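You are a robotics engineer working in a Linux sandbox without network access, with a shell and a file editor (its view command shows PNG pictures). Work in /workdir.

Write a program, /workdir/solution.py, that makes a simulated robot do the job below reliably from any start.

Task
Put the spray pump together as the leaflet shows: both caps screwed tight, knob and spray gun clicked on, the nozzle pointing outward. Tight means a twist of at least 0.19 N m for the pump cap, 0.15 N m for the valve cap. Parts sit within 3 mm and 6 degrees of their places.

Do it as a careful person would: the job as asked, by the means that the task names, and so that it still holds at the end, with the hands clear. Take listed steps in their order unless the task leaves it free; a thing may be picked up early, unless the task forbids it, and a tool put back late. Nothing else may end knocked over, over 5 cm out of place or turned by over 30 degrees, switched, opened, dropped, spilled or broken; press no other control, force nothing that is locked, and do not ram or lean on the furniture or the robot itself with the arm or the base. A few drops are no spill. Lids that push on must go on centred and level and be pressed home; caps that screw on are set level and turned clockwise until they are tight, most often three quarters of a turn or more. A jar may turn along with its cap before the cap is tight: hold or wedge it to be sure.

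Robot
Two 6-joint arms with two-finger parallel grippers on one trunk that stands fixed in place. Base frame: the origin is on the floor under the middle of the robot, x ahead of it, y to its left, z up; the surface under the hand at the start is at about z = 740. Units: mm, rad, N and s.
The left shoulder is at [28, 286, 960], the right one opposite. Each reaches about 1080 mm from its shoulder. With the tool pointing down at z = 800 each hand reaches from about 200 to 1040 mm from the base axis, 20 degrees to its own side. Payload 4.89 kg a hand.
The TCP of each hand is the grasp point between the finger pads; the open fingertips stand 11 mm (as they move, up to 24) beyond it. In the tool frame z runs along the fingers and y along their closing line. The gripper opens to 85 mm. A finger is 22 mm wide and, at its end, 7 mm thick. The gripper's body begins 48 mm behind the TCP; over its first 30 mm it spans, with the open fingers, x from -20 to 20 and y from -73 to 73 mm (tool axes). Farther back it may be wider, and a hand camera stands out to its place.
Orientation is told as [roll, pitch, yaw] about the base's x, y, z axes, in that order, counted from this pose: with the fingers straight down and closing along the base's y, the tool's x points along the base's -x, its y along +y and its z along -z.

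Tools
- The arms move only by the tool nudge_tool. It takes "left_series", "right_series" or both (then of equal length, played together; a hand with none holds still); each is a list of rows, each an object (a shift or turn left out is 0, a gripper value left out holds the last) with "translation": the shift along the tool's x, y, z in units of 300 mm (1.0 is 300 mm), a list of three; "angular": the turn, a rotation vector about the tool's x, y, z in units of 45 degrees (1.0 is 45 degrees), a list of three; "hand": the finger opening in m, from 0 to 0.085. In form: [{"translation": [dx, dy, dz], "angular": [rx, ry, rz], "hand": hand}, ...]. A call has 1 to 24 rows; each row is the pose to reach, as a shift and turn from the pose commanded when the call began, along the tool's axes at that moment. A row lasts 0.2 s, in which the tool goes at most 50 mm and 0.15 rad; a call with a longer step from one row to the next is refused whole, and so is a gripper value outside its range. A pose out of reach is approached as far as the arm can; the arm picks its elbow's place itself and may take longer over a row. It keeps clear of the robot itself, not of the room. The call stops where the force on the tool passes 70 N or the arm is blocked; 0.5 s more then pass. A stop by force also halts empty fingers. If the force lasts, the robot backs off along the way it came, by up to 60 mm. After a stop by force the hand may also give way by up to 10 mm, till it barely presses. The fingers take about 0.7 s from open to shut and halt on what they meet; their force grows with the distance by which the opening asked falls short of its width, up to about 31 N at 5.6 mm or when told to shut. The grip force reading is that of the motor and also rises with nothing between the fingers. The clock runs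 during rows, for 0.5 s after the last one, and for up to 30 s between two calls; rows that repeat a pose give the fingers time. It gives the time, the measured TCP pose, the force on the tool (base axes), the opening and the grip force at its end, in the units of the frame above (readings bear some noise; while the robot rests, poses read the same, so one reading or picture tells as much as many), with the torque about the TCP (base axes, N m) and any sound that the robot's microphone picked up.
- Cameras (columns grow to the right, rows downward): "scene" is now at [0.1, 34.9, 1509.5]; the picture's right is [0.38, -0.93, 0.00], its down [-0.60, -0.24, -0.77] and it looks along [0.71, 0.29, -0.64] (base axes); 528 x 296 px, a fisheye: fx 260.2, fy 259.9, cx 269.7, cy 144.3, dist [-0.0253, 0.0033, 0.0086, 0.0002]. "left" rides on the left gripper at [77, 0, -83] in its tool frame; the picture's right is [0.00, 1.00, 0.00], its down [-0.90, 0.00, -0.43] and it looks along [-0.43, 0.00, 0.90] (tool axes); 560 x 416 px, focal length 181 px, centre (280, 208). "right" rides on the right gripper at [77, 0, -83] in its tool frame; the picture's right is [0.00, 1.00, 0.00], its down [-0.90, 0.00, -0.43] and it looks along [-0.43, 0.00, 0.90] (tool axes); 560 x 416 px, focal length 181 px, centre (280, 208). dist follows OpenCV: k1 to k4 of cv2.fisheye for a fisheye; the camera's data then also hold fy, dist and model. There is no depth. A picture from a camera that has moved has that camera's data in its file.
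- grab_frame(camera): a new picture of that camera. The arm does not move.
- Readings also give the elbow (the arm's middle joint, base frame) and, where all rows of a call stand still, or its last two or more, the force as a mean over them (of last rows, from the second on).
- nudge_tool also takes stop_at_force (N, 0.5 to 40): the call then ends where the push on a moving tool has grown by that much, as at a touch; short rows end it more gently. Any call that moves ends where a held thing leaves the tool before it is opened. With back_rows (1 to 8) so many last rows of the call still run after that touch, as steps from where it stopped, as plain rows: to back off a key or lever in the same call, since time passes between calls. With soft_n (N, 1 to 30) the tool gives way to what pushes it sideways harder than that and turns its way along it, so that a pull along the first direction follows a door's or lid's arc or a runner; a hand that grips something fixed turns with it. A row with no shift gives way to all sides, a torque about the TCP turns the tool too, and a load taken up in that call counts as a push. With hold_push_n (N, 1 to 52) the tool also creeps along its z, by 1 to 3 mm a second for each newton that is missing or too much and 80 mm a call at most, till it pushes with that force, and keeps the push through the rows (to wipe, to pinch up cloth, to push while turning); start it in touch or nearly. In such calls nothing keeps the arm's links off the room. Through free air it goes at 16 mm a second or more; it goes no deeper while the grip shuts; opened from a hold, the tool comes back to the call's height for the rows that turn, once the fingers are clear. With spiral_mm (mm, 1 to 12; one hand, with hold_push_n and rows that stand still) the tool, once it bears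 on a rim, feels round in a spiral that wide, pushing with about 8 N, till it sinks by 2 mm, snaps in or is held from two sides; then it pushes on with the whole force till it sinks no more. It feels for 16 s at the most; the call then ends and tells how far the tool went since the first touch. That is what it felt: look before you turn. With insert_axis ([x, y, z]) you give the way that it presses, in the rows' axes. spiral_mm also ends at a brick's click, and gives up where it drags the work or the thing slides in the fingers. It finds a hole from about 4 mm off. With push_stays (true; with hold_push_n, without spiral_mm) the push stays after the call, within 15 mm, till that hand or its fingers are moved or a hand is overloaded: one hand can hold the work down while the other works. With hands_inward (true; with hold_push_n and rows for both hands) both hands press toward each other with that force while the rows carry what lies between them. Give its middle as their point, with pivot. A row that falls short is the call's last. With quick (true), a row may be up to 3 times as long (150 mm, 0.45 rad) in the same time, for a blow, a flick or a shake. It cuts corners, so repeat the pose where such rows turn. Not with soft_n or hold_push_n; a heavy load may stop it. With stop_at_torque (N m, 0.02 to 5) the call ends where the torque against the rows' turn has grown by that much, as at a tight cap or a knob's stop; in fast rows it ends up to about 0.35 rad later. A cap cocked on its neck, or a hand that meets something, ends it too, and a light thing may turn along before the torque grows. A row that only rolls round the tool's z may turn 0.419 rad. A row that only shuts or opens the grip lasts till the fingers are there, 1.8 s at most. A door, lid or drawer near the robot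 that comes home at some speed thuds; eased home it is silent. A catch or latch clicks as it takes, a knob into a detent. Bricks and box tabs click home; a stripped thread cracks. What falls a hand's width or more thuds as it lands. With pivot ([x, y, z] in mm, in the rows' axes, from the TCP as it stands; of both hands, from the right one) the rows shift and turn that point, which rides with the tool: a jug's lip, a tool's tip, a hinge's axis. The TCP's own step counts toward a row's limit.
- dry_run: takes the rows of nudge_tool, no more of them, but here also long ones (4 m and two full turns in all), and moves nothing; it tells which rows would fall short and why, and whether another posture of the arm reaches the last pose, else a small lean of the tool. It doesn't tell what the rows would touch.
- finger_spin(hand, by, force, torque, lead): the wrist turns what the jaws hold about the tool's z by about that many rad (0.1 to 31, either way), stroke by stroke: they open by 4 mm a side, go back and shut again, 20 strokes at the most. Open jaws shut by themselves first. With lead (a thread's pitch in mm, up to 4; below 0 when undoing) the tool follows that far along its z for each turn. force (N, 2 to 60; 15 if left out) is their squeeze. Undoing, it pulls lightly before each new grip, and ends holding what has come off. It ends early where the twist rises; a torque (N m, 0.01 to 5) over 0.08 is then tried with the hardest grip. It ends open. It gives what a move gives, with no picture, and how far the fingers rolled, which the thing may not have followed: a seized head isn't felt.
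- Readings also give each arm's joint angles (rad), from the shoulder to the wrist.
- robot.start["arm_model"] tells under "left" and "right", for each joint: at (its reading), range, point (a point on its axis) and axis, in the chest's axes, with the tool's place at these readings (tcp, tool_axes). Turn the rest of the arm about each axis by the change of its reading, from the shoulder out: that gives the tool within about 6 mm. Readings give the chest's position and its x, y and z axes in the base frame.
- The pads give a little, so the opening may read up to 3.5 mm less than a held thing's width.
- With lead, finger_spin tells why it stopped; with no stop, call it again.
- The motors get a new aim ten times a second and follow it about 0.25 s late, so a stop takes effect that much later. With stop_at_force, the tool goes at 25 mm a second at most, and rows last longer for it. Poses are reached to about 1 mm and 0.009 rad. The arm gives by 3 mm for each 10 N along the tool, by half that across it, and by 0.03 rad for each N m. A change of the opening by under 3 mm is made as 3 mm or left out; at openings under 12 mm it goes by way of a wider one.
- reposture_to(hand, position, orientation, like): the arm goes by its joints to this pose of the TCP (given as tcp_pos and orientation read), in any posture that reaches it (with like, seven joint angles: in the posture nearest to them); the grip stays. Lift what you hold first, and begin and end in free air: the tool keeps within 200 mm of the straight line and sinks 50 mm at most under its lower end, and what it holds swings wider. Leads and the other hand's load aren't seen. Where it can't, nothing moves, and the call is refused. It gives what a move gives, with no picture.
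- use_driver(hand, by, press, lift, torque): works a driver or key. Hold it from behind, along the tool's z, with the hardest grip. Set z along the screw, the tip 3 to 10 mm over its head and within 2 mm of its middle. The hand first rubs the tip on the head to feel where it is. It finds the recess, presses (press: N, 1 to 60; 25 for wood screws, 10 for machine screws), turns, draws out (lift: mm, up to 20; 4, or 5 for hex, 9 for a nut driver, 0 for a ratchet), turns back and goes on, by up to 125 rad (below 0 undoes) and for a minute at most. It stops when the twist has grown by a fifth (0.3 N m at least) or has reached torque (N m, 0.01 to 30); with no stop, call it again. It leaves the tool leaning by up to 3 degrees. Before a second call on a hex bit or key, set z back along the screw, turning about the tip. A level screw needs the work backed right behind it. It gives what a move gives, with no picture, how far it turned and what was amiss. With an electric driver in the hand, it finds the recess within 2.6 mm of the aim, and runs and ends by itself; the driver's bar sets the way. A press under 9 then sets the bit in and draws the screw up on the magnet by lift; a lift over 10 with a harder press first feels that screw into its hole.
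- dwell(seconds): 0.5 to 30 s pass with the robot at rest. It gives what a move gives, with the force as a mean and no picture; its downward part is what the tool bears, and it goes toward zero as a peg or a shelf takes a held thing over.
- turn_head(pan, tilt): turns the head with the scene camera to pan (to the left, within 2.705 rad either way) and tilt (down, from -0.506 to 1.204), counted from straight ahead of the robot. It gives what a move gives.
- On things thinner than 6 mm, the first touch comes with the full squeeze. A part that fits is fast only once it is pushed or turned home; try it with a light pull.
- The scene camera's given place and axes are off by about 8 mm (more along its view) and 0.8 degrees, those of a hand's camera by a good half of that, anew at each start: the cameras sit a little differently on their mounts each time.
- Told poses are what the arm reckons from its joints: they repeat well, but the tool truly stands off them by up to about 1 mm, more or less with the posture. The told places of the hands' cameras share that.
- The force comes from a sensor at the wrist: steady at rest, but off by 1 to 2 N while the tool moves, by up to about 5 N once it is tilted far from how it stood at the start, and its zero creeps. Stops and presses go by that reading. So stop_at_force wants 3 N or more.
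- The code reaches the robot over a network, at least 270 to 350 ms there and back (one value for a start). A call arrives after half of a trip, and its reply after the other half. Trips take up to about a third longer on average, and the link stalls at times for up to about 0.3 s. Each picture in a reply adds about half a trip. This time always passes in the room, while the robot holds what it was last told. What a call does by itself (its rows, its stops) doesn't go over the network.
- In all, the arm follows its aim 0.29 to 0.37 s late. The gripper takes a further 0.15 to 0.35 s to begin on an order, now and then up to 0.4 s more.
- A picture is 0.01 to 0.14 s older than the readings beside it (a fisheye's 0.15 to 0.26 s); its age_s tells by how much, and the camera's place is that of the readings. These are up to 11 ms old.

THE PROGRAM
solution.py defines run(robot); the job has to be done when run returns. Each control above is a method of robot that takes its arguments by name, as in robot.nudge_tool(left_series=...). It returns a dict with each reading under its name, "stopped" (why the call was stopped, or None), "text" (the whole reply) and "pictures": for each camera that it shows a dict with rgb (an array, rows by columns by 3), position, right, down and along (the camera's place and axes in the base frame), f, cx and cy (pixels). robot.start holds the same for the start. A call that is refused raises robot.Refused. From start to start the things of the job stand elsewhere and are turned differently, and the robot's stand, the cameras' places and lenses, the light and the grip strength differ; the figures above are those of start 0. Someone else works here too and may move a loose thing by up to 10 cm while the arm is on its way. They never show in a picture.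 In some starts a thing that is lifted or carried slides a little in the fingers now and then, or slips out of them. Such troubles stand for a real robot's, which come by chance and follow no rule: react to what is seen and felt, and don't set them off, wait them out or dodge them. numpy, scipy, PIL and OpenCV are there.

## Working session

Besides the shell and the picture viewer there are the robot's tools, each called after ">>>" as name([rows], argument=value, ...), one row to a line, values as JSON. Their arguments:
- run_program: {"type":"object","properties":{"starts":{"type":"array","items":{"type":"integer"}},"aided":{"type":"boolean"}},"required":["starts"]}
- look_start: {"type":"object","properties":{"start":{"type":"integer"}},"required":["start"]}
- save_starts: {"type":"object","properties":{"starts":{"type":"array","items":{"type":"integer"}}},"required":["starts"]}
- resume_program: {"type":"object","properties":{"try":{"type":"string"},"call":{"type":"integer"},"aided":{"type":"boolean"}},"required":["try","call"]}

Start 0 reads:
clock: 0.0
left_tcp_pos: [534.3, 170.0, 1125.9]
left_orientation: [0.0, 0.0, 0.002]
left_wrist_force: [0.0, 0.0, 0.0]
left_ft_torque: [0.0, 0.0, 0.0]
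left_grip_width: 85.2
left_grasp_force: 0.1
left_joint angles: [0.232, 0.065, 0.0, 1.548, 1.613, 1.571, 0.234]
left_elbow: [84.9, 406.9, 1383.9]
right_tcp_pos: [620.2, -329.6, 1060.5]
right_orientation: [0.0, 0.0, 0.0]
right_wrist_force: [0.0, 0.0, 0.0]
right_ft_torque: [0.0, 0.0, 0.0]
right_grip_width: 85.2
right_grasp_force: 0.1
right_joint angles: [-0.079, 0.159, 0.0, 1.611, 1.768, 1.571, -0.079]
right_elbow: [128.1, -418.1, 1380.0]
chest position: [-0.1, -0.1, 959.9]
chest axes: [[1.0, 0.0004, 0.0], [-0.0004, 1.0, 0.0], [0.0, 0.0, 1.0]]
head pan, tilt: [0.386, 0.698]
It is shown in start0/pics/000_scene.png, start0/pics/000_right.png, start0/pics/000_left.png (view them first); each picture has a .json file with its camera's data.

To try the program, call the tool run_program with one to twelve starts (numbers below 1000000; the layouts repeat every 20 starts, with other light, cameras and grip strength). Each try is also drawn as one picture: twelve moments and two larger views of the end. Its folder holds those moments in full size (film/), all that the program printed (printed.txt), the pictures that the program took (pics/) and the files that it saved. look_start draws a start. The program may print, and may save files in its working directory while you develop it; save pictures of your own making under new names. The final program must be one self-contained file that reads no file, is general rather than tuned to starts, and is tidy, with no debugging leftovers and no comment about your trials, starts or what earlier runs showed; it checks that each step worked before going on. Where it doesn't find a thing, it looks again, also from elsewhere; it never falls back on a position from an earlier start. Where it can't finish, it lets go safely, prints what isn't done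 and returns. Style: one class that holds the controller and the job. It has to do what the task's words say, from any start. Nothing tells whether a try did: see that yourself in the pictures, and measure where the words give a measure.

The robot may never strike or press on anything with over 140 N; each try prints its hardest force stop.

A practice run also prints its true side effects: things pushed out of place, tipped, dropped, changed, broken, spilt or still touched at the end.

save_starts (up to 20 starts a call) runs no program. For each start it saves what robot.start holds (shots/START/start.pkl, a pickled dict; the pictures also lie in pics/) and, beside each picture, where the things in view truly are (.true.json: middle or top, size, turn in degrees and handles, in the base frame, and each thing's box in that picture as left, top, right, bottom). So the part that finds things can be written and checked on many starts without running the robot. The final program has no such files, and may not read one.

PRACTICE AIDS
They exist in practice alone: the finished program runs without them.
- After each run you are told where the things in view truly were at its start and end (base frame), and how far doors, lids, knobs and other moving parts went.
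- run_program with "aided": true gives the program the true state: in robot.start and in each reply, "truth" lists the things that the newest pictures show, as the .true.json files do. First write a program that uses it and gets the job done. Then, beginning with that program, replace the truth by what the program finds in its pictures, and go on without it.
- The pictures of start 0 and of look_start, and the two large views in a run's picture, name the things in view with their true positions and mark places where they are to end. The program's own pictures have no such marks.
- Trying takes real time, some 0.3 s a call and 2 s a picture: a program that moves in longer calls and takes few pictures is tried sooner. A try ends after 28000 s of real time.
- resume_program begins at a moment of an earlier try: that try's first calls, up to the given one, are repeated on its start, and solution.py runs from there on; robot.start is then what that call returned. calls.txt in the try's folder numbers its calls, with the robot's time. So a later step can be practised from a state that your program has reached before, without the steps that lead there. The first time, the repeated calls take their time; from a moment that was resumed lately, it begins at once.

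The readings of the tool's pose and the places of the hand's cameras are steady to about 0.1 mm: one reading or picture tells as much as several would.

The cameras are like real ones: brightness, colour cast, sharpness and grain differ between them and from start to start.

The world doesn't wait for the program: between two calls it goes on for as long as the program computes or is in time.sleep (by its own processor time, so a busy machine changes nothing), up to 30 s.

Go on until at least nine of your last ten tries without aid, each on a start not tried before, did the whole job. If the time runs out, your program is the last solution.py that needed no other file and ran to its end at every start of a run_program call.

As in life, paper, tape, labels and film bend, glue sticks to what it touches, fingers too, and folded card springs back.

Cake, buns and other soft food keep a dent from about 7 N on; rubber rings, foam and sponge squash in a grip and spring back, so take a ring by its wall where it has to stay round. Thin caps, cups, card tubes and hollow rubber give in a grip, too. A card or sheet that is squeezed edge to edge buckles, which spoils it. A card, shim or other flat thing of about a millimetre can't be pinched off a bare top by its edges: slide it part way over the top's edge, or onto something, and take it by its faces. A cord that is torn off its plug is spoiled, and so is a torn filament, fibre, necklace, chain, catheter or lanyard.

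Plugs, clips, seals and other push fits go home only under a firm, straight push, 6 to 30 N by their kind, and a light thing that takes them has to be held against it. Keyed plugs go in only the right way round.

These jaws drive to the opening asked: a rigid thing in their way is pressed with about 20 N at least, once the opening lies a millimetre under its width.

```bash
cd /workdir; ls -laR . | head -50; cat start0/pics/*.json; nproc; free -g; python3 -c "import cv2, scipy, numpy; print(cv2.__version__, scipy.__version__, numpy.__version__)"
```

```text
.:
total 16
drwxr-xr-x  4 agent agent 4096 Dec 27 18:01 .
drwxr-xr-x 22 root  root  4096 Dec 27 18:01 ..
drwxr-xr-x  2 agent agent 4096 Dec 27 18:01 pics
drwxr-xr-x  3 agent agent 4096 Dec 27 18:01 start0

./pics:
total 8
drwxr-xr-x 2 agent agent 4096 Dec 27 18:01 .
drwxr-xr-x 4 agent agent 4096 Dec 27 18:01 ..

./start0:
total 12
drwxr-xr-x 3 agent agent 4096 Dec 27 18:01 .
drwxr-xr-x 4 agent agent 4096 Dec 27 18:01 ..
drwxr-xr-x 2 agent agent 4096 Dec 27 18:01 pics

./start0/pics:
total 844
drwxr-xr-x 2 agent agent   4096 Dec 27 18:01 .
drwxr-xr-x 3 agent agent   4096 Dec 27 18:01 ..
-rw-r--r-- 1 agent agent    191 Jan  1  1970 000_left.json
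-rw-r--r-- 1 agent agent 269873 Jan  1  1970 000_left.png
-rw-r--r-- 1 agent agent    196 Jan  1  1970 000_right.json
-rw-r--r-- 1 agent agent 296113 Jan  1  1970 000_right.png
-rw-r--r-- 1 agent agent    268 Jan  1  1970 000_scene.json
-rw-r--r-- 1 agent agent 270563 Jan  1  1970 000_scene.png
{"position": [457.4, 169.7, 1210.3], "right": [-0.0015, 1.0, -0.0007], "down": [0.9025, 0.0017, 0.4307], "along": [0.4307, 0.0, -0.9025], "f": 181.2, "cx": 280.0, "cy": 208.0, "age_s": 0.024}{"position": [543.6, -328.9, 1142.8], "right": [-0.0014, 1.0, -0.0008], "down": [0.9025, 0.0016, 0.4306], "along": [0.4306, -0.0002, -0.9025], "f": 181.2, "cx": 280.0, "cy": 208.0, "age_s": 0.052}{"position": [0.1, 34.9, 1509.5], "right": [0.3764, -0.9264, 0.0], "down": [-0.5956, -0.242, -0.7659], "along": [0.7096, 0.2883, -0.6429], "f": 260.2, "cx": 269.7, "cy": 144.3, "fy": 259.9, "dist": [-0.0253, 0.0033, 0.0086, 0.0002], "model": "fisheye", "age_s": 0.165}2
               total        used        free      shared  buff/cache   available
Mem:               3           0           3           0           0           3
Swap:              0           0           0
4.12.0 1.16.1 2.3.5
```

View /workdir/start0/pics/000_scene.png

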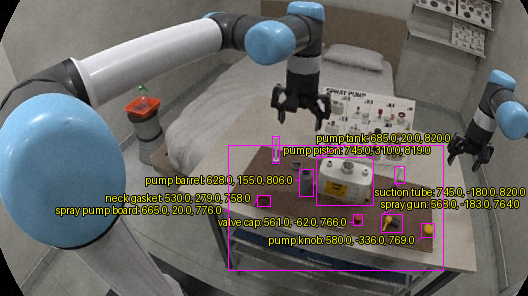

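View /workdir/start0/pics/000_right.png

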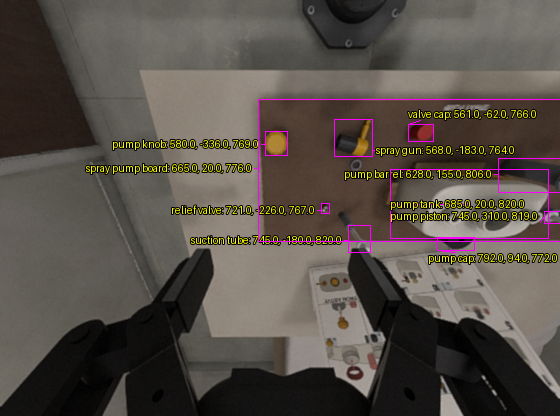

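View /workdir/start0/pics/000_left.png

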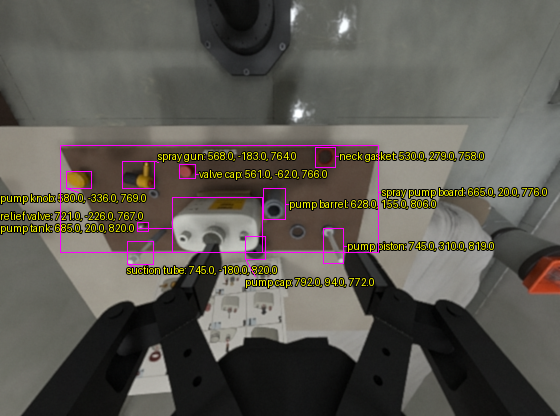

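>>> save_starts(starts=[0,1,2,3,4,5,6,7,8,9,10,11,12,13,14,15,16,17,18,19])

```text
shots/0: start.pkl, pics/000_scene.true.json, pics/000_right.true.json, pics/000_left.true.json
shots/1: start.pkl, pics/000_scene.true.json, pics/000_right.true.json, pics/000_left.true.json
shots/2: start.pkl, pics/000_scene.true.json, pics/000_right.true.json, pics/000_left.true.json
shots/3: start.pkl, pics/000_scene.true.json, pics/000_right.true.json, pics/000_left.true.json
shots/4: start.pkl, pics/000_scene.true.json, pics/000_right.true.json, pics/000_left.true.json
shots/5: start.pkl, pics/000_scene.true.json, pics/000_right.true.json, pics/000_left.true.json
shots/6: start.pkl, pics/000_scene.true.json, pics/000_right.true.json, pics/000_left.true.json
shots/7: start.pkl, pics/000_scene.true.json, pics/000_right.true.json, pics/000_left.true.json
shots/8: start.pkl, pics/000_scene.true.json, pics/000_right.true.json, pics/000_left.true.json
shots/9: start.pkl, pics/000_scene.true.json, pics/000_right.true.json, pics/000_left.true.json
shots/10: start.pkl, pics/000_scene.true.json, pics/000_right.true.json, pics/000_left.true.json
shots/11: start.pkl, pics/000_scene.true.json, pics/000_right.true.json, pics/000_left.true.json
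shots/12: start.pkl, pics/000_scene.true.json, pics/000_right.true.json, pics/000_left.true.json
shots/13: start.pkl, pics/000_scene.true.json, pics/000_right.true.json, pics/000_left.true.json
shots/14: start.pkl, pics/000_scene.true.json, pics/000_right.true.json, pics/000_left.true.json
shots/15: start.pkl, pics/000_scene.true.json, pics/000_right.true.json, pics/000_left.true.json
shots/16: start.pkl, pics/000_scene.true.json, pics/000_right.true.json, pics/000_left.true.json
shots/17: start.pkl, pics/000_scene.true.json, pics/000_right.true.json, pics/000_left.true.json
shots/18: start.pkl, pics/000_scene.true.json, pics/000_right.true.json, pics/000_left.true.json
shots/19: start.pkl, pics/000_scene.true.json, pics/000_right.true.json, pics/000_left.true.json
```

>>> look_start(start=1)

```text
clock: 0.0
left_tcp_pos: [626.9, 346.5, 1047.2]
left_orientation: [0.002, 0.0, 0.0]
left_wrist_force: [0.0, 0.0, 0.0]
left_ft_torque: [0.0, 0.0, 0.0]
left_grip_width: 85.2
left_grasp_force: 0.0
left_joint angles: [-0.106, 0.175, 0.0, 1.625, 1.799, 1.573, -0.106]
left_elbow: [134.0, 420.8, 1378.0]
right_tcp_pos: [614.6, -264.2, 1072.9]
right_orientation: [0.0, 0.0, 0.0]
right_wrist_force: [0.0, 0.0, 0.0]
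right_ft_torque: [0.0, 0.0, 0.0]
right_grip_width: 85.2
right_grasp_force: 0.0
right_joint angles: [0.038, 0.175, 0.0, 1.56, 1.733, 1.571, 0.038]
right_elbow: [133.1, -410.0, 1379.0]
chest position: [-0.0, 0.1, 960.0]
chest axes: [[1.0, 0.0, 0.0], [0.0, 1.0, 0.0], [0.0, 0.0, 1.0]]
head pan, tilt: [-0.019, 0.789]
pictures: runs/002_start1/pics/000_scene.png, runs/002_start1/pics/000_right.png, runs/002_start1/pics/000_left.png
```

```bash
cd /workdir; ls shots/0 shots/0/pics; cat shots/0/pics/000_left.true.json; echo; python3 -c "
import pickle
d=pickle.load(open('shots/0/start.pkl','rb'))
for k,v in d.items():
    if k=='pictures':
        for c,p in v.items(): print(c,{a:(b if a!='rgb' else b.shape) for a,b in p.items()})
    else: print(k,':',v)
"
```

```text
shots/0:
pics
start.pkl

shots/0/pics:
000_left.json
000_left.png
000_left.true.json
000_right.json
000_right.png
000_right.true.json
000_scene.json
000_scene.png
000_scene.true.json
{"time_s": 0.0, "things": [{"name": "neck gasket", "centre": [530.0, 279.0, 758.0], "size": [48.0, 48.0, 12.0], "yaw": 153.0, "tilt": 0, "foot_top_z": [752.0, 764.0], "box": [315, 147, 335, 167]}, {"name": "pump barrel", "centre": [628.0, 155.0, 806.0], "size": [48.0, 48.0, 108.0], "yaw": 177.0, "tilt": 0, "foot_top_z": [752.0, 860.0], "box": [263, 188, 285, 219]}, {"name": "pump piston", "centre": [745.0, 310.0, 819.0], "size": [28.0, 28.0, 135.0], "yaw": -90.0, "tilt": 0, "foot_top_z": [752.0, 887.0], "box": [323, 228, 343, 263]}, {"name": "suction tube", "centre": [745.0, -180.0, 820.0], "size": [21.0, 21.0, 136.0], "yaw": -90.0, "tilt": 0, "foot_top_z": [752.0, 888.0], "box": [127, 241, 153, 264]}, {"name": "relief valve", "centre": [721.0, -226.0, 767.0], "size": [13.0, 13.0, 30.0], "yaw": -7.0, "tilt": 0, "foot_top_z": [752.0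, 782.0], "box": [137, 222, 148, 231]}, {"name": "pump cap", "centre": [792.0, 94.0, 772.0], "size": [57.0, 57.0, 40.0], "yaw": 125.0, "tilt": 0, "foot_top_z": [752.0, 792.0], "box": [245, 236, 265, 259]}, {"name": "pump knob", "centre": [580.0, -336.0, 769.0], "size": [42.0, 42.0, 34.0], "yaw": 14.0, "tilt": 0, "foot_top_z": [752.0, 786.0], "box": [66, 171, 91, 188]}, {"name": "spray gun", "centre": [568.0, -183.0, 764.0], "size": [68.0, 31.0, 61.0], "yaw": 166.0, "tilt": 90, "foot_top_z": [743.0, 785.0], "box": [122, 161, 154, 188]}, {"name": "valve cap", "centre": [561.0, -62.0, 766.0], "size": [28.0, 28.0, 28.0], "yaw": 6.0, "tilt": 0, "foot_top_z": [752.0, 780.0], "box": [179, 164, 195, 178]}, {"name": "pump tank", "centre": [685.0, 20.0, 820.0], "size": [192.0, 104.0, 136.0], "yaw": -90.0, "tilt": 0, "foot_top_z": [752.0, 888.0], "box": [172, 197, 262, 252]}, {"name": "spray pump board", "centre": [665.0, 20.0, 776.0], "size": [780.0, 320.0, 72.0], "yaw": -90.0, "tilt": 0, "foot_top_z": [740.0, 812.0], "box": [60, 145, 378, 252]}]}
stopped : None
text : clock: 0.0
left_tcp_pos: [534.3, 170.0, 1125.9]
left_orientation: [0.0, 0.0, 0.002]
left_wrist_force: [0.0, 0.0, 0.0]
left_ft_torque: [0.0, 0.0, 0.0]
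left_grip_width: 85.2
left_grasp_force: 0.1
left_joint angles: [0.232, 0.065, 0.0, 1.548, 1.613, 1.571, 0.234]
left_elbow: [84.9, 406.9, 1383.9]
right_tcp_pos: [620.2, -329.6, 1060.5]
right_orientation: [0.0, 0.0, 0.0]
right_wrist_force: [0.0, 0.0, 0.0]
right_ft_torque: [0.0, 0.0, 0.0]
right_grip_width: 85.2
right_grasp_force: 0.1
right_joint angles: [-0.079, 0.159, 0.0, 1.611, 1.768, 1.571, -0.079]
right_elbow: [128.1, -418.1, 1380.0]
chest position: [-0.1, -0.1, 959.9]
chest axes: [[1.0, 0.0004, 0.0], [-0.0004, 1.0, 0.0], [0.0, 0.0, 1.0]]
head pan, tilt: [0.386, 0.698]
clock : 0.0
left_tcp_pos : [534.3, 170.0, 1125.9]
left_orientation : [0.0, 0.0, 0.002]
left_wrist_force : [0.0, 0.0, 0.0]
left_ft_torque : [0.0, 0.0, 0.0]
left_grip_width : 85.2
left_grasp_force : 0.1
left_joint angles : [0.232, 0.065, 0.0, 1.548, 1.613, 1.571, 0.234]
left_elbow : [84.9, 406.9, 1383.9]
right_tcp_pos : [620.2, -329.6, 1060.5]
right_orientation : [0.0, 0.0, 0.0]
right_wrist_force : [0.0, 0.0, 0.0]
right_ft_torque : [0.0, 0.0, 0.0]
right_grip_width : 85.2
right_grasp_force : 0.1
right_joint angles : [-0.079, 0.159, 0.0, 1.611, 1.768, 1.571, -0.079]
right_elbow : [128.1, -418.1, 1380.0]
chest position : [-0.1, -0.1, 959.9]
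chest axes : [[1.0, 0.0004, 0.0], [-0.0004, 1.0, 0.0], [0.0, 0.0, 1.0]]
head pan, tilt : [0.386, 0.698]
scene {'position': array([1.0000e-01, 3.4900e+01, 1.5095e+03]), 'right': array([ 0.3764, -0.9264,  0.    ]), 'down': array([-0.5956, -0.242 , -0.7659]), 'along': array([ 0.7096,  0.2883, -0.6429]), 'f': 260.2, 'cx': 269.7, 'cy': 144.3, 'fy': 259.9, 'dist': array([-0.0253,  0.0033,  0.0086,  0.0002]), 'model': 'fisheye', 'age_s': 0.165, 'rgb': (296, 528, 3)}
right {'position': array([ 543.6, -328.9, 1142.8]), 'right': array([-1.4e-03,  1.0e+00, -8.0e-04]), 'down': array([0.9025, 0.0016, 0.4306]), 'along': array([ 4.306e-01, -2.000e-04, -9.025e-01]), 'f': 181.2, 'cx': 280.0, 'cy': 208.0, 'age_s': 0.052, 'rgb': (416, 560, 3)}
left {'position': array([ 457.4,  169.7, 1210.3]), 'right': array([-1.5e-03,  1.0e+00, -7.0e-04]), 'down': array([0.9025, 0.0017, 0.4307]), 'along': array([ 0.4307,  0.    , -0.9025]), 'f': 181.2, 'cx': 280.0, 'cy': 208.0, 'age_s': 0.024, 'rgb': (416, 560, 3)}
arm_model : {'left': {'at': [0.23248, 0.06475, 0.0, 1.54723, 1.61199, 1.57062, 0.23318], 'range': [[-2.96706, 2.96706], [-1.65806, 1.95477], [0.0, 0.0], [0.03491, 2.86234], [-1.15192, 4.76475], [-2.96706, 2.96706], [-3.05433, 3.05433]], 'point': [[60.0, 420.0, 0.0], [28.2, 285.7, 0.0], [28.2, 285.7, 0.0], [85.1, 406.9, 424.1], [466.3, 316.6, 408.0], [437.0, 193.0, 408.0], [534.3, 170.0, 308.0]], 'axis': [[0.0, 0.0, -1.0], [0.2304, 0.9731, 0.0], [0.0, 0.0, 0.0], [0.2304, 0.9731, 0.0], [-0.2304, -0.9731, 0.0], [0.9731, -0.2304, 0.0], [0.0001, 0.0002, 1.0]], 'slides': [False, False, False, False, False, False, False], 'tcp': [534.3, 169.9, 165.9], 'tool_axes': [[-1.0, -0.0007, 0.0001], [-0.0007, 1.0, -0.0002], [-0.0001, -0.0002, -1.0]]}, 'right': {'at': [-0.07837, 0.15848, 0.0, 1.61059, 1.76872, 1.57097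, -0.07889], 'range': [[-2.96706, 2.96706], [-1.65806, 1.95477], [0.0, 0.0], [0.03491, 2.86234], [-1.15192, 4.76475], [-2.96706, 2.96706], [-3.05433, 3.05433]], 'point': [[60.0, -420.0, 0.0], [70.8, -282.4, 0.0], [70.8, -282.4, 0.0], [127.4, -418.3, 419.7], [510.6, -448.4, 342.5], [520.5, -321.8, 342.5], [620.2, -329.6, 242.4]], 'axis': [[0.0, 0.0, 1.0], [0.0783, 0.9969, 0.0], [0.0, 0.0, 0.0], [0.0783, 0.9969, 0.0], [-0.0783, -0.9969, 0.0], [-0.9969, 0.0783, 0.0004], [-0.0004, -0.0002, -1.0]], 'slides': [False, False, False, False, False, False, False], 'tcp': [620.1, -329.6, 100.4], 'tool_axes': [[-1.0, -0.0005, 0.0004], [-0.0005, 1.0, -0.0002], [-0.0004, -0.0002, -1.0]]}}
```

```bash
cd /workdir; python3 -c "
import cv2, numpy as np
ims=[]
for s in range(20):
    ims.append(cv2.imread(f'shots/{s}/pics/000_scene.png'))
g=np.vstack([np.hstack(ims[i*4:i*4+4]) for i in range(5)])
cv2.imwrite('pics/all_scene.png',g)
"
```

```text
(no output)
```

View /workdir/pics/all_scene.png

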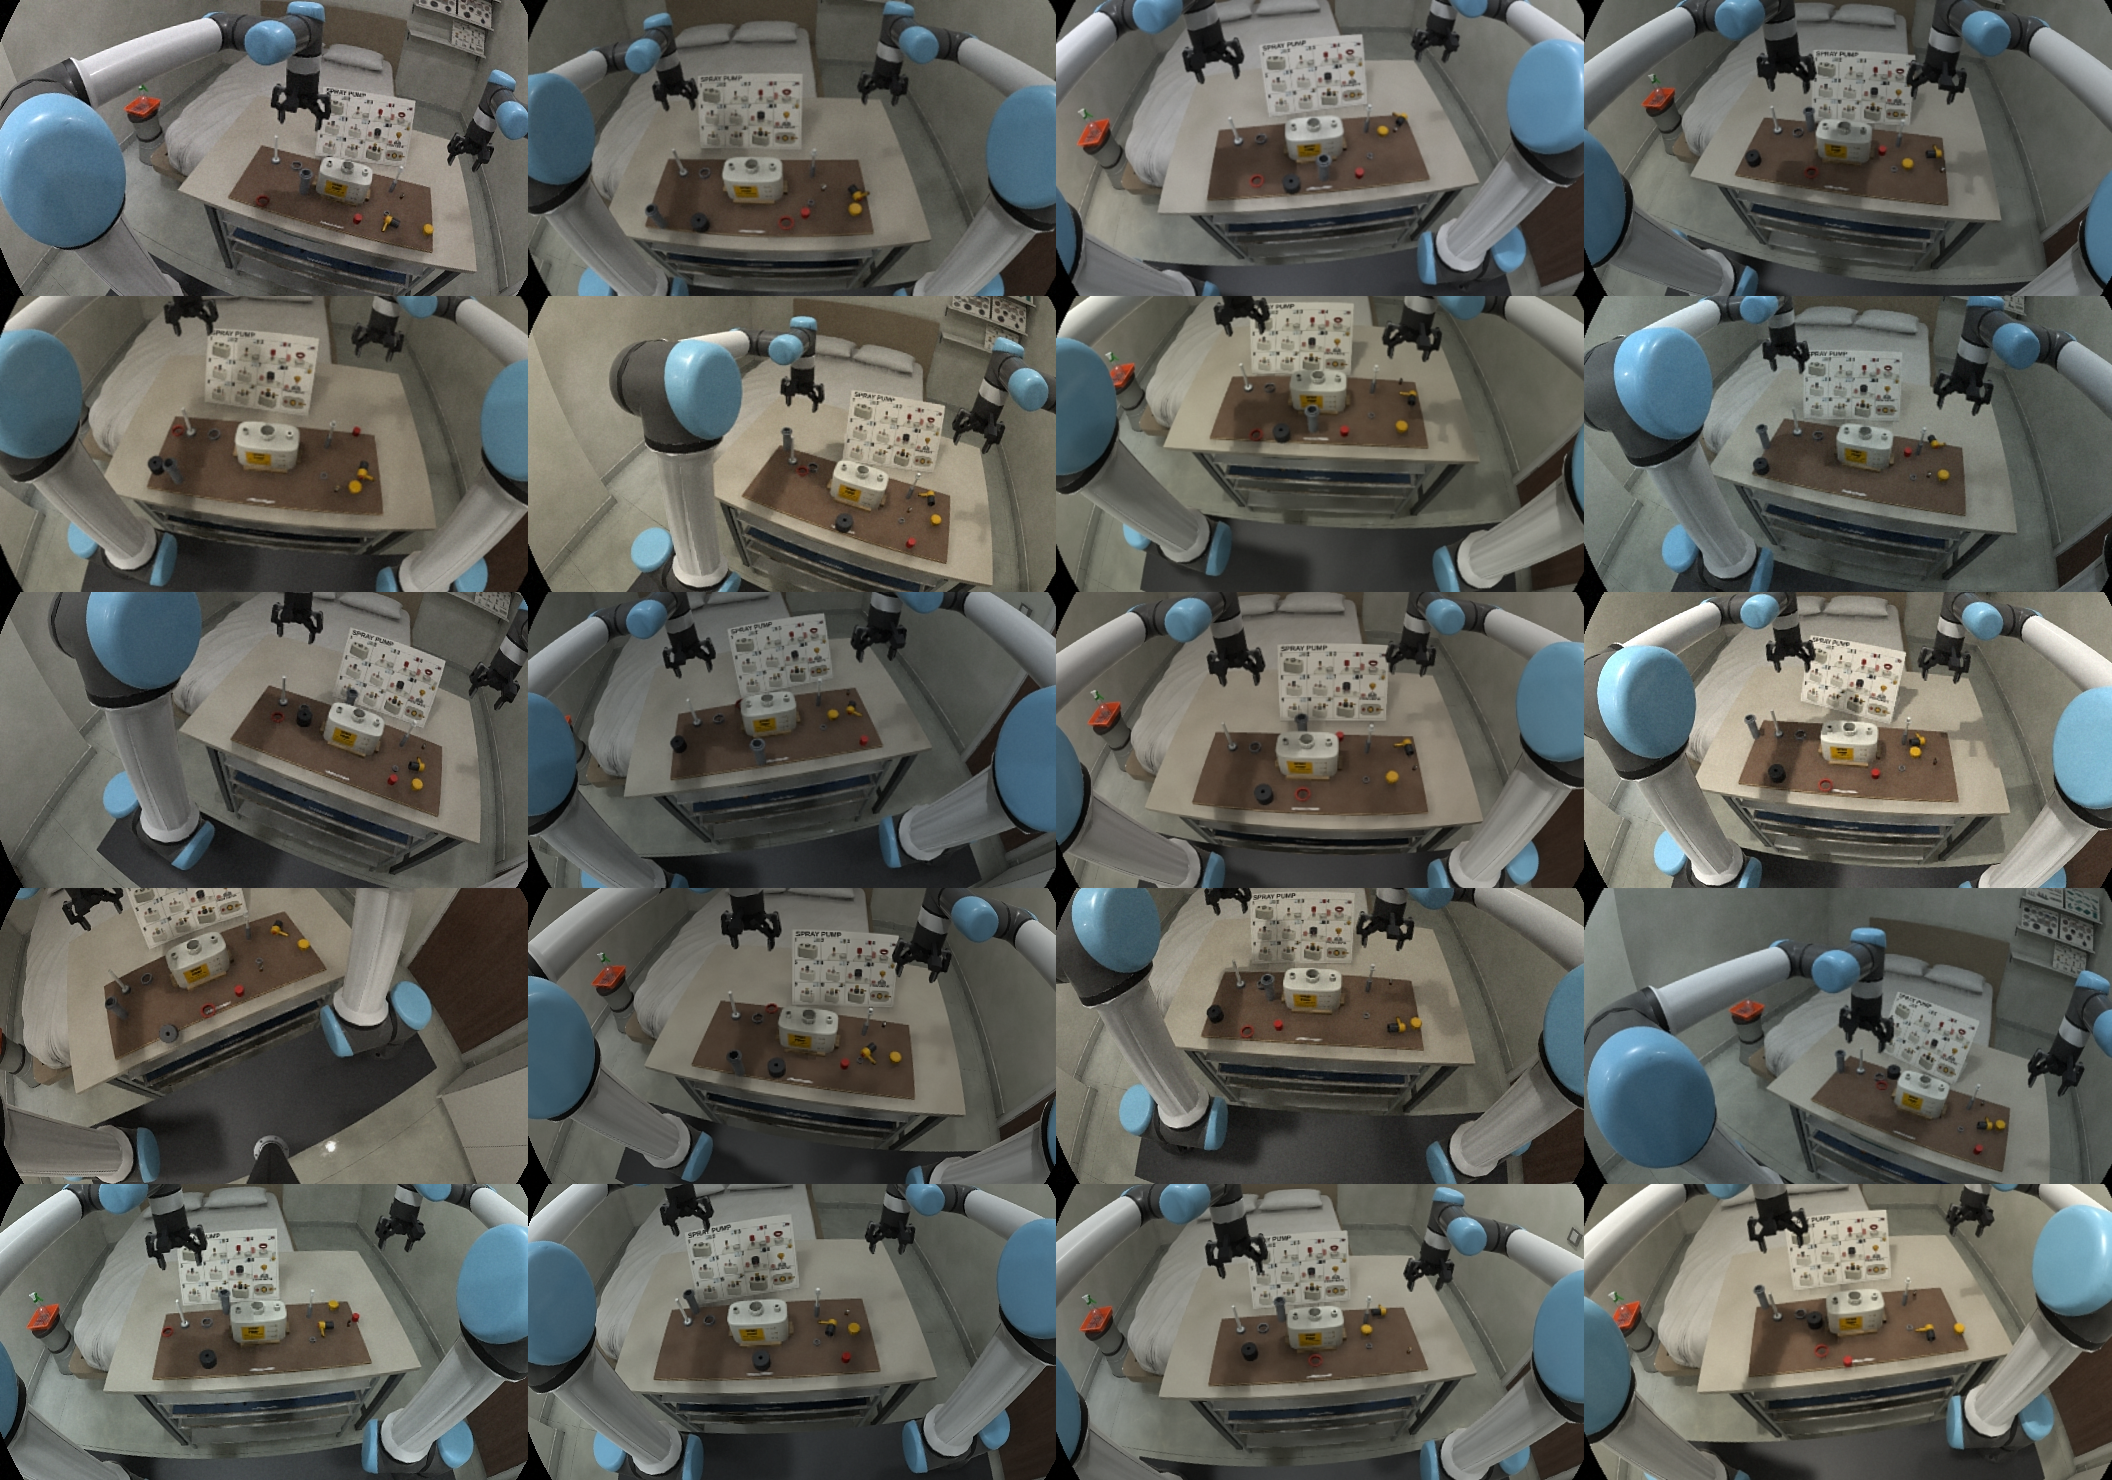

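```bash
cd /workdir; cat > tr.py <<'E'
import json, numpy as np
def truth(s):
    d={}
    for c in ['scene','left','right']:
        for t in json.load(open(f'shots/{s}/pics/000_{c}.true.json'))['things']:
            d[t['name']]=t
    return d
if __name__=='__main__':
    names=['neck gasket','pump barrel','pump piston','pump cap','pump knob','suction tube','relief valve','valve cap','spray gun']
    alln=set()
    for s in range(20):
        d=truth(s); alln|=set(d)
        t=d['pump tank']; a=np.radians(t['yaw']+90); R=np.array([[np.cos(a),np.sin(a)],[-np.sin(a),np.cos(a)]])
        print(s,'tank',t['centre'],t['yaw']+90,'board',d['spray pump board']['centre'],d['spray pump board']['yaw']+90)
        print('   ',' '.join(f"{n.split()[-1] if n not in('pump cap','valve cap') else n[0]+'cap'}:{(R@(np.array(d[n]['centre'][:2])-t['centre'][:2])).round().astype(int).tolist()}" + (f"y{d[n]['yaw']:.0f}t{d[n]['tilt']}" if n=='spray gun' or d[n]['tilt'] else '') if n in d else n+':?' for n in names))
    print(alln)
E
python3 tr.py
```

```text
0 tank [685.0, 20.0, 820.0] 0.0 board [665.0, 20.0, 776.0] 0.0
    gasket:[-155, 259] barrel:[-57, 135] piston:[60, 290] pcap:[107, 74] knob:[-105, -356] tube:[60, -200] valve:[36, -246] vcap:[-124, -82] gun:[-117, -203]y166t90
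1 tank [535.0, 120.0, 820.0] 0.0 board [515.0, 120.0, 776.0] 0.0
    gasket:[-138, -108] barrel:[-168, 314] piston:[60, 290] pcap:[-156, 169] knob:[-101, -332] tube:[60, -200] valve:[-5, -235] vcap:[-106, -169] gun:[-26, -363]y-66t90Traceback (most recent call last):
  File "/workdir/tr.py", line 14, in <module>
    print(s,'tank',t['centre'],t['yaw']+90,'board',d['spray pump board']['centre'],d['spray pump board']['yaw']+90)
                                                   ~^^^^^^^^^^^^^^^^^^^^
KeyError: 'spray pump board'
```

```bash
cd /workdir; sed -i "s/,'board',d\['spray pump board'\]\['centre'\],d\['spray pump board'\]\['yaw'\]+90)/,t['size'],[ (n,d[n]['centre'],d[n]['size']) for n in d if n not in names and n!='pump tank'])/" tr.py; python3 tr.py
```

```text
0 tank [685.0, 20.0, 820.0] 0.0 [192.0, 104.0, 136.0] [('spray pump board', [665.0, 20.0, 776.0], [780.0, 320.0, 72.0])]
    gasket:[-155, 259] barrel:[-57, 135] piston:[60, 290] pcap:[107, 74] knob:[-105, -356] tube:[60, -200] valve:[36, -246] vcap:[-124, -82] gun:[-117, -203]y166t90
1 tank [535.0, 120.0, 820.0] 0.0 [192.0, 104.0, 136.0] [('spray pump leaflet', [836.0, 165.0, 873.0], [420.0, 193.0, 265.0]), ('spray pump board', [515.0, 120.0, 776.0], [780.0, 320.0, 72.0])]
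    gasket:[-138, -108] barrel:[-168, 314] piston:[60, 290] pcap:[-156, 169] knob:[-101, -332] tube:[60, -200] valve:[-5, -235] vcap:[-106, -169] gun:[-26, -363]y-66t90
2 tank [585.0, -30.0, 820.0] 0.0 [192.0, 104.0, 136.0] []
    gasket:[-125, 207] barrel:[-127, -19] piston:[60, 290] pcap:[-154, 88] knob:[35, -259] tube:[60, -200] valve:[47, -314] vcap:[-134, -137] gun:[110, -346]y45t90
3 tank [635.0, 120.0, 820.0] 0.0 [192.0, 104.0, 136.0] [('spray pump board', [615.0, 120.0, 776.0], [780.0, 320.0, 72.0])]
    gasket:[-123, 97] barrel:[94, 154] piston:[60, 290] pcap:[-108, 329] knob:[-43, -236] tube:[60, -200] valve:[-43, -369] vcap:[12, -141] gun:[45, -338]y12t90
4 tank [485.0, 70.0, 820.0] 0.0 [192.0, 104.0, 136.0] [('spray pump leaflet', [798.0, 142.0, 873.0], [420.0, 193.0, 265.0])]
    gasket:[61, 345] barrel:[-134, 277] piston:[60, 290] pcap:[-103, 367] knob:[-101, -288] tube:[60, -200] valve:[-108, -230] vcap:[132, -311] gun:[-38, -339]y-105t90
5 tank [635.0, 70.0, 820.0] 0.0 [192.0, 104.0, 136.0] [('spray pump board', [615.0, 70.0, 776.0], [780.0, 320.0, 72.0])]
    gasket:[25, 230] barrel:[126, 347] piston:[60, 290] pcap:[-153, 4] knob:[-29, -318] tube:[60, -200] valve:[-8, -211] vcap:[-149, -237] gun:[77, -275]y99t90
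6 tank [635.0, 70.0, 820.0] 0.0 [192.0, 104.0, 136.0] [('spray pump board', [615.0, 70.0, 776.0], [780.0, 320.0, 72.0]), ('spray pump leaflet', [892.0, 163.0, 873.0], [420.0, 193.0, 265.0])]
    gasket:[-166, 205] barrel:[-127, 10] piston:[60, 290] pcap:[-163, 113] knob:[-115, -292] tube:[60, -200] valve:[118, -320] vcap:[-141, -95] gun:[36, -337]y74t90
7 tank [635.0, 120.0, 820.0] 0.0 [192.0, 104.0, 136.0] [('spray pump leaflet', [932.0, 235.0, 873.0], [420.0, 193.0, 265.0]), ('spray pump board', [615.0, 120.0, 776.0], [780.0, 320.0, 72.0])]
    gasket:[100, -10] barrel:[-40, 388] piston:[60, 290] pcap:[-152, 353] knob:[-43, -297] tube:[60, -200] valve:[-43, -245] vcap:[45, -159] gun:[131, -276]y-63t90
8 tank [635.0, 20.0, 820.0] 0.0 [192.0, 104.0, 136.0] [('spray pump board', [615.0, 20.0, 776.0], [780.0, 320.0, 72.0])]
    gasket:[-23, 276] barrel:[131, 43] piston:[60, 290] pcap:[4, 182] knob:[-106, -274] tube:[60, -200] valve:[86, -294] vcap:[-116, -184] gun:[-7, -267]y12t90
9 tank [635.0, -30.0, 820.0] 0.0 [192.0, 104.0, 136.0] [('spray pump board', [615.0, -30.0, 776.0], [780.0, 320.0, 72.0])]
    gasket:[125, 106] barrel:[-163, 52] piston:[60, 290] pcap:[-46, 357] knob:[-20, -237] tube:[60, -200] valve:[98, -339] vcap:[-155, -316] gun:[-4, -335]y-121t90
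10 tank [485.0, 70.0, 820.0] 0.0 [192.0, 104.0, 136.0] [('spray pump leaflet', [797.0, -7.0, 873.0], [420.0, 193.0, 265.0]), ('spray pump board', [465.0, 70.0, 776.0], [780.0, 320.0, 72.0])]
    gasket:[-120, 11] barrel:[120, 29] piston:[60, 290] pcap:[-134, 131] knob:[-60, -274] tube:[60, -200] valve:[-16, -363] vcap:[115, -104] gun:[72, -335]y95t90
11 tank [585.0, 70.0, 820.0] 0.0 [192.0, 104.0, 136.0] [('spray pump board', [565.0, 70.0, 776.0], [780.0, 320.0, 72.0]), ('spray pump leaflet', [900.0, 95.0, 873.0], [420.0, 193.0, 265.0])]
    gasket:[-153, 66] barrel:[45, 387] piston:[60, 290] pcap:[-134, 240] knob:[2, -239] tube:[60, -200] valve:[-29, -314] vcap:[-97, -97] gun:[78, -249]y16t90
12 tank [535.0, -30.0, 820.0] 0.0 [192.0, 104.0, 136.0] [('spray pump board', [515.0, -30.0, 776.0], [780.0, 320.0, 72.0]), ('spray pump leaflet', [837.0, -75.0, 873.0], [420.0, 193.0, 265.0])]
    gasket:[-166, 32] barrel:[-40, 316] piston:[60, 290] pcap:[-189, 171]y57t26 knob:[-70, -355] tube:[60, -200] valve:[-97, -180] vcap:[-148, -82] gun:[36, -321]y-134t90
13 tank [535.0, 70.0, 820.0] 0.0 [192.0, 104.0, 136.0] [('spray pump board', [515.0, 70.0, 776.0], [780.0, 320.0, 72.0]), ('spray pump leaflet', [828.0, -35.0, 873.0], [420.0, 193.0, 265.0])]
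    gasket:[119, 161] barrel:[-172, 201] piston:[60, 290] pcap:[-144, 80] knob:[-42, -312] tube:[60, -200] valve:[109, -278] vcap:[-89, -137] gun:[-36, -229]y-131t90
14 tank [585.0, 70.0, 820.0] 0.0 [192.0, 104.0, 136.0] [('spray pump board', [565.0, 70.0, 776.0], [780.0, 320.0, 72.0]), ('spray pump leaflet', [886.0, 142.0, 873.0], [420.0, 193.0, 265.0])]
    gasket:[-156, 211] barrel:[0, 155] piston:[60, 290] pcap:[-97, 347] knob:[-92, -364] tube:[60, -200] valve:[106, -294] vcap:[-128, 105] gun:[-93, -291]y8t90
15 tank [685.0, 120.0, 820.0] 0.0 [192.0, 104.0, 136.0] [('spray pump board', [665.0, 120.0, 776.0], [780.0, 320.0, 72.0])]
    gasket:[20, 171] barrel:[22, 369] piston:[60, 290] pcap:[107, 154] knob:[3, -341] tube:[60, -200] valve:[102, -254] vcap:[-134, -272] gun:[2, -277]y16t90
16 tank [635.0, -30.0, 820.0] 0.0 [192.0, 104.0, 136.0] [('spray pump board', [615.0, -30.0, 776.0], [780.0, 320.0, 72.0])]
    gasket:[27, 359] barrel:[118, 122] piston:[60, 290] pcap:[-123, 181] knob:[98, -308] tube:[60, -200] valve:[-3, -347] vcap:[26, -385] gun:[-22, -249]y178t90
17 tank [535.0, 120.0, 820.0] 0.0 [192.0, 104.0, 136.0] [('spray pump leaflet', [819.0, 194.0, 873.0], [420.0, 193.0, 265.0]), ('spray pump board', [515.0, 120.0, 776.0], [780.0, 320.0, 72.0])]
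    gasket:[97, -46] barrel:[117, 268] piston:[60, 290] pcap:[-129, -7] knob:[-24, -321] tube:[60, -200] valve:[58, -311] vcap:[-132, -277] gun:[0, -228]y69t90
18 tank [635.0, -30.0, 820.0] 0.0 [192.0, 104.0, 136.0] [('spray pump board', [615.0, -30.0, 776.0], [780.0, 320.0, 72.0])]
    gasket:[-108, 8] barrel:[107, 126] piston:[60, 290] pcap:[-60, 239] knob:[3, -190] tube:[60, -200] valve:[-103, -331] vcap:[81, -93] gun:[120, -265]y1t90
19 tank [585.0, -80.0, 820.0] 0.0 [192.0, 104.0, 136.0] [('spray pump board', [565.0, -80.0, 776.0], [780.0, 320.0, 72.0])]
    gasket:[-116, 129] barrel:[130, 348] piston:[60, 290] pcap:[10, 145] knob:[-104, -370] tube:[60, -200] valve:[104, -257] vcap:[-173, 47] gun:[-94, -238]y83t90
{'spray pump leaflet', 'pump tank', 'pump piston', 'neck gasket', 'suction tube', 'pump cap', 'valve cap', 'relief valve', 'pump knob', 'spray gun', 'spray pump board', 'pump barrel'}
```

```bash
cd /workdir; cat > lib0.py <<'E'
import numpy as np, cv2, pickle, os
from scipy.spatial.transform import Rotation as Rot
R0=np.diag([-1.,1,-1])
def rpy2R(o): return Rot.from_euler('xyz',o).as_matrix()@R0
def R2rpy(R): return Rot.from_matrix(R@R0).as_euler('xyz')
class B:
    def __init__(s,robot):
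        s.r=robot; s.last=robot.start; s.n=0
    def pose(s,h): return np.array(s.last[h+'_tcp_pos'],float), rpy2R(s.last[h+'_orientation'])
    def call(s,name,**k):
        s.last=getattr(s.r,name)(**k); return s.last
    def move(s,h,p,R=None,hand=None,step=45.,astep=0.14,**k):
        for _ in range(6):
            p0,Ra=s.pose(h)
            if R is None: R=Ra
            d=Ra.T@(np.array(p,float)-p0); rv=Rot.from_matrix(Ra.T@R).as_rotvec()
            n=max(1,int(np.ceil(max(np.linalg.norm(d)/step,np.linalg.norm(rv)/astep))))
            rows=[]
            for i in range(1,min(n,24)+1):
                row={'translation':(d*i/n/300).tolist(),'angular':(rv*i/n/(np.pi/4)).tolist()}
                if hand is not None: row['hand']=hand/1000
                rows.append(row)
            r=s.call('nudge_tool',**{h+'_series':rows},**k)
            if n<=24 or r['stopped']: break
        return r
    def shot(s,cam,name):
        r=s.r.grab_frame(camera=cam); p=r['pictures'][cam]
        cv2.imwrite(f'{name}.png',p['rgb'][...,::-1]); pickle.dump((p,r.get('truth')),open(f'{name}.pkl','wb'))
        return p
    def camto(s,h,c,R,**k):
        return s.move(h,np.array(c,float)-R@np.array([77,0,-83.]),R,**k)
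E
cat > body.py <<'E'
def run(robot):
    import time
    print(os.getcwd(), os.listdir('.'), __file__ if '__file__' in globals() else None)
    b=B(robot)
    print(robot.start['truth'])
    print([m for m in dir(robot) if not m.startswith('_')])
    # leaflet of start 1: centre 836,165,873
    r=b.move('right',[550,-350,1100]); print(r['text']); print(r.keys(), r['pictures'].keys())
    R=rpy2R([0,-0.65,0])
    c=np.array([815,165,875.]); nrm=np.array([-0.89,0,0.45]); up=np.array([0.45,0,0.89])
    r=b.camto('left',c+nrm*260+up*70,R); print(r['text'])
    b.shot('left','leaf_all')
    for i,u in enumerate([140,60,-20]):
        for j,v in enumerate([120,0,-120][::1 if i%2==0 else -1]):
            r=b.camto('left',c+nrm*150+up*u+np.array([0,v,0]),R)
            print(r['stopped'],r['left_tcp_pos'])
            b.shot('left',f'leaf_{u}_{v}')
E
cat lib0.py body.py > solution.py; python3 -c "
from tr import *
print(truth(1)['spray pump leaflet'])"
```

```text
{'name': 'spray pump leaflet', 'centre': [836.0, 165.0, 873.0], 'size': [420.0, 193.0, 265.0], 'yaw': -91.0, 'tilt': 0, 'foot_top_z': [740.0, 1005.0], 'box': [358, 212, 560, 368]}
```

>>> run_program(starts=[1], aided=true)

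```text
start 1: the program ran to its end; ended at 25 s after 21 calls; force stops 0; side effects: none; picture: runs/003_start1/film.png
truly, at the start (base frame, mm): neck gasket middle [397.0, 12.0, 758.0], turned -149.0 degrees; pump barrel middle [367.0, 434.0, 806.0], turned 5.0 degrees; pump piston middle [595.0, 410.0, 819.0], turned -90.0 degrees; suction tube middle [595.0, -80.0, 820.0], turned -90.0 degrees; relief valve middle [530.0, -115.0, 767.0], turned 102.0 degrees; pump cap middle [379.0, 289.0, 772.0], turned 69.0 degrees; pump knob middle [434.0, -212.0, 769.0], turned -145.0 degrees; spray gun middle [509.0, -243.0, 764.0], turned -66.0 degrees; valve cap middle [429.0, -49.0, 766.0], turned -179.0 degrees; pump tank middle [535.0, 120.0, 820.0], turned -90.0 degrees; spray pump leaflet middle [836.0, 165.0, 873.0], turned -91.0 degrees; spray pump board middle [515.0, 120.0, 776.0], turned -90.0 degrees
truly, at the end (base frame, mm): neck gasket middle [397.0, 12.0, 758.0], turned -149.0 degrees; suction tube middle [595.0, -80.0, 820.0], turned -90.0 degrees; relief valve middle [530.0, -115.0, 767.0], turned 102.0 degrees; pump cap middle [379.0, 289.0, 772.0], turned 69.0 degrees; pump knob middle [434.0, -212.0, 769.0], turned -145.0 degrees; spray gun middle [509.0, -243.0, 764.0], turned -66.0 degrees; valve cap middle [429.0, -49.0, 766.0], turned -179.0 degrees; spray pump leaflet middle [836.0, 165.0, 873.0], turned -91.0 degrees; pump tank middle [535.0, 120.0, 820.0], turned -90.0 degrees; spray pump board middle [515.0, 120.0, 776.0], turned -90.0 degrees
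centre': [515.0, 120.0, 776.0], 'size': [780.0, 320.0, 72.0], 'yaw': -90.0, 'tilt': 0, 'foot_top_z': [740.0, 812.0]}]
['Refused', 'start']
clock: 1.5
left_tcp_pos: [626.9, 346.3, 1047.2]
left_orientation: [0.0, 0.0, 0.0]
left_wrist_force: [-0.3, 0.3, -0.6]
left_ft_torque: [-0.06, -0.04, 0.01]
left_grip_width: 85.2
left_grasp_force: 0.0
left_joint angles: [-0.106, 0.175, 0.0, 1.625, 1.799, 1.571, -0.108]
left_elbow: [134.0, 420.8, 1378.0]
right_tcp_pos: [549.8, -350.0, 1100.3]
right_orientation: [0.003, -0.002, 0.0]
right_wrist_force: [-0.3, 0.4, -0.2]
right_ft_torque: [-0.06, -0.03, -0.02]
right_grip_width: 85.2
right_grasp_force: 0.1
right_joint angles: [-0.133, -0.033, 0.0, 1.712, 1.681, 1.567, -0.133]
right_elbow: [46.9, -410.8, 1385.1]
right joints allow a turn about the tool's z of: [3.142, -2.793]
chest position: [-0.0, -0.0, 960.0]
chest axes: [[1.0, -0.0001, 0.0], [0.0001, 1.0, 0.0001], [0.0, -0.0001, 1.0]]
head pan, tilt: [-0.019, 0.789]
dict_keys(['stopped', 'text', 'clock', 'left_tcp_pos', 'left_orientation', 'left_wrist_force', 'left_ft_torque', 'left_grip_width', 'left_grasp_force', 'left_joint angles', 'left_elbow', 'right_tcp_pos', 'right_orientation', 'right_wrist_force', 'right_ft_torque', 'right_grip_width', 'right_grasp_force', 'right_joint angles', 'right_elbow', "right joints allow a turn about the tool's z of", 'chest position', 'chest axes', 'head pan, tilt', 'truth', 'pictures']) dict_keys([])
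clock: 3.5
left_tcp_pos: [726.0, 164.8, 1035.1]
left_orientation: [0.005, -0.644, -0.007]
left_wrist_force: [0.2, -1.4, -0.8]
left_ft_torque: [0.17, -0.05, 0.15]
left_grip_width: 85.2
left_grasp_force: 0.1
left_joint angles: [0.223, 0.339, 0.0, 1.742, 2.712, 1.705, 0.175]
left_elbow: [195.9, 382.0, 1360.9]
right_tcp_pos: [549.8, -350.0, 1100.3]
right_orientation: [0.0, 0.0, 0.0]
right_wrist_force: [0.4, 0.3, -0.3]
right_ft_torque: [-0.04, 0.07, 0.0]
right_grip_width: 85.2
right_grasp_force: 0.0
right_joint angles: [-0.131, -0.031, 0.0, 1.71, 1.679, 1.571, -0.131]
right_elbow: [47.9, -411.0, 1385.1]
left joints allow a turn about the tool's z of: [3.142, -2.793]
chest position: [-0.1, -0.0, 960.0]
chest axes: [[1.0, -0.0001, 0.0], [0.0001, 1.0, 0.0001], [0.0, -0.0001, 1.0]]
head pan, tilt: [-0.019, 0.789]
None [855.7, 286.4, 1047.3]
None [856.3, 164.2, 1047.7]
None [855.2, 44.9, 1047.6]
None [820.5, 45.4, 976.7]
None [819.8, 165.1, 977.3]
None [819.8, 284.8, 976.6]
None [784.1, 285.2, 904.6]
None [784.2, 164.5, 904.8]
None [784.4, 45.2, 905.1]
```

```bash
cd /workdir; ls runs/003_start1 runs/003_start1/*/ ; head -c 600 runs/003_start1/printed.txt; cat runs/003_start1/calls.txt | cut -c1-200 | head
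```

```text
runs/003_start1:
calls.txt
film
film.png
leaf_-20_-120.pkl
leaf_-20_-120.png
leaf_-20_0.pkl
leaf_-20_0.png
leaf_-20_120.pkl
leaf_-20_120.png
leaf_140_-120.pkl
leaf_140_-120.png
leaf_140_0.pkl
leaf_140_0.png
leaf_140_120.pkl
leaf_140_120.png
leaf_60_-120.pkl
leaf_60_-120.png
leaf_60_0.pkl
leaf_60_0.png
leaf_60_120.pkl
leaf_60_120.png
leaf_all.pkl
leaf_all.png
pics
printed.txt
solution.py

runs/003_start1/film/:
00_0s.png
01_0s.png
02_6s.png
03_6s.png
04_12s.png
05_12s.png
06_17s.png
07_17s.png
08_24s.png
09_24s.png
10_25s.png
11_25s.png

runs/003_start1/pics/:
000_left.json
000_left.png
000_right.json
000_right.png
000_scene.json
000_scene.png
003_left.json
003_left.png
006_left.json
006_left.png
008_left.json
008_left.png
010_left.json
010_left.png
013_left.json
013_left.png
015_left.json
015_left.png
017_left.json
017_left.png
020_left.json
020_left.png
022_left.json
022_left.png
025_left.json
025_left.png
/workdir/runs/003_start1 ['.link', 'solution.py', 'printed.txt', 'pics'] solution.py
[{'name': 'neck gasket', 'centre': [397.0, 12.0, 758.0], 'size': [48.0, 48.0, 12.0], 'yaw': -149.0, 'tilt': 0, 'foot_top_z': [752.0, 764.0]}, {'name': 'pump barrel', 'centre': [367.0, 434.0, 806.0], 'size': [48.0, 48.0, 108.0], 'yaw': 5.0, 'tilt': 0, 'foot_top_z': [752.0, 860.0]}, {'name': 'pump piston', 'centre': [595.0, 410.0, 819.0], 'size': [28.0, 28.0, 135.0], 'yaw': -90.0, 'tilt': 0, 'foot_top_z': [752.0, 887.0]}, {'name': 'suction tube', 'centre': [595.0, -80.0, 820.0], 'size': [21.0, 21.0, 136.0], 'yaw1 1.5 s nudge_tool
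2 3.5 s nudge_tool
3 3.9 s grab_frame
4 5.8 s nudge_tool
5 6.3 s grab_frame
6 8.0 s nudge_tool
7 8.5 s grab_frame
8 10.5 s nudge_tool
9 10.8 s grab_frame
10 12.3 s nudge_tool
```

```bash
cd /workdir/runs/003_start1; python3 -c "
import cv2,numpy as np
im=cv2.imread('leaf_all.png'); im=cv2.rotate(im,cv2.ROTATE_180); cv2.imwrite('../../pics/a.png',cv2.resize(im,None,fx=3,fy=3,interpolation=cv2.INTER_CUBIC))
"
```

```text
(no output)
```

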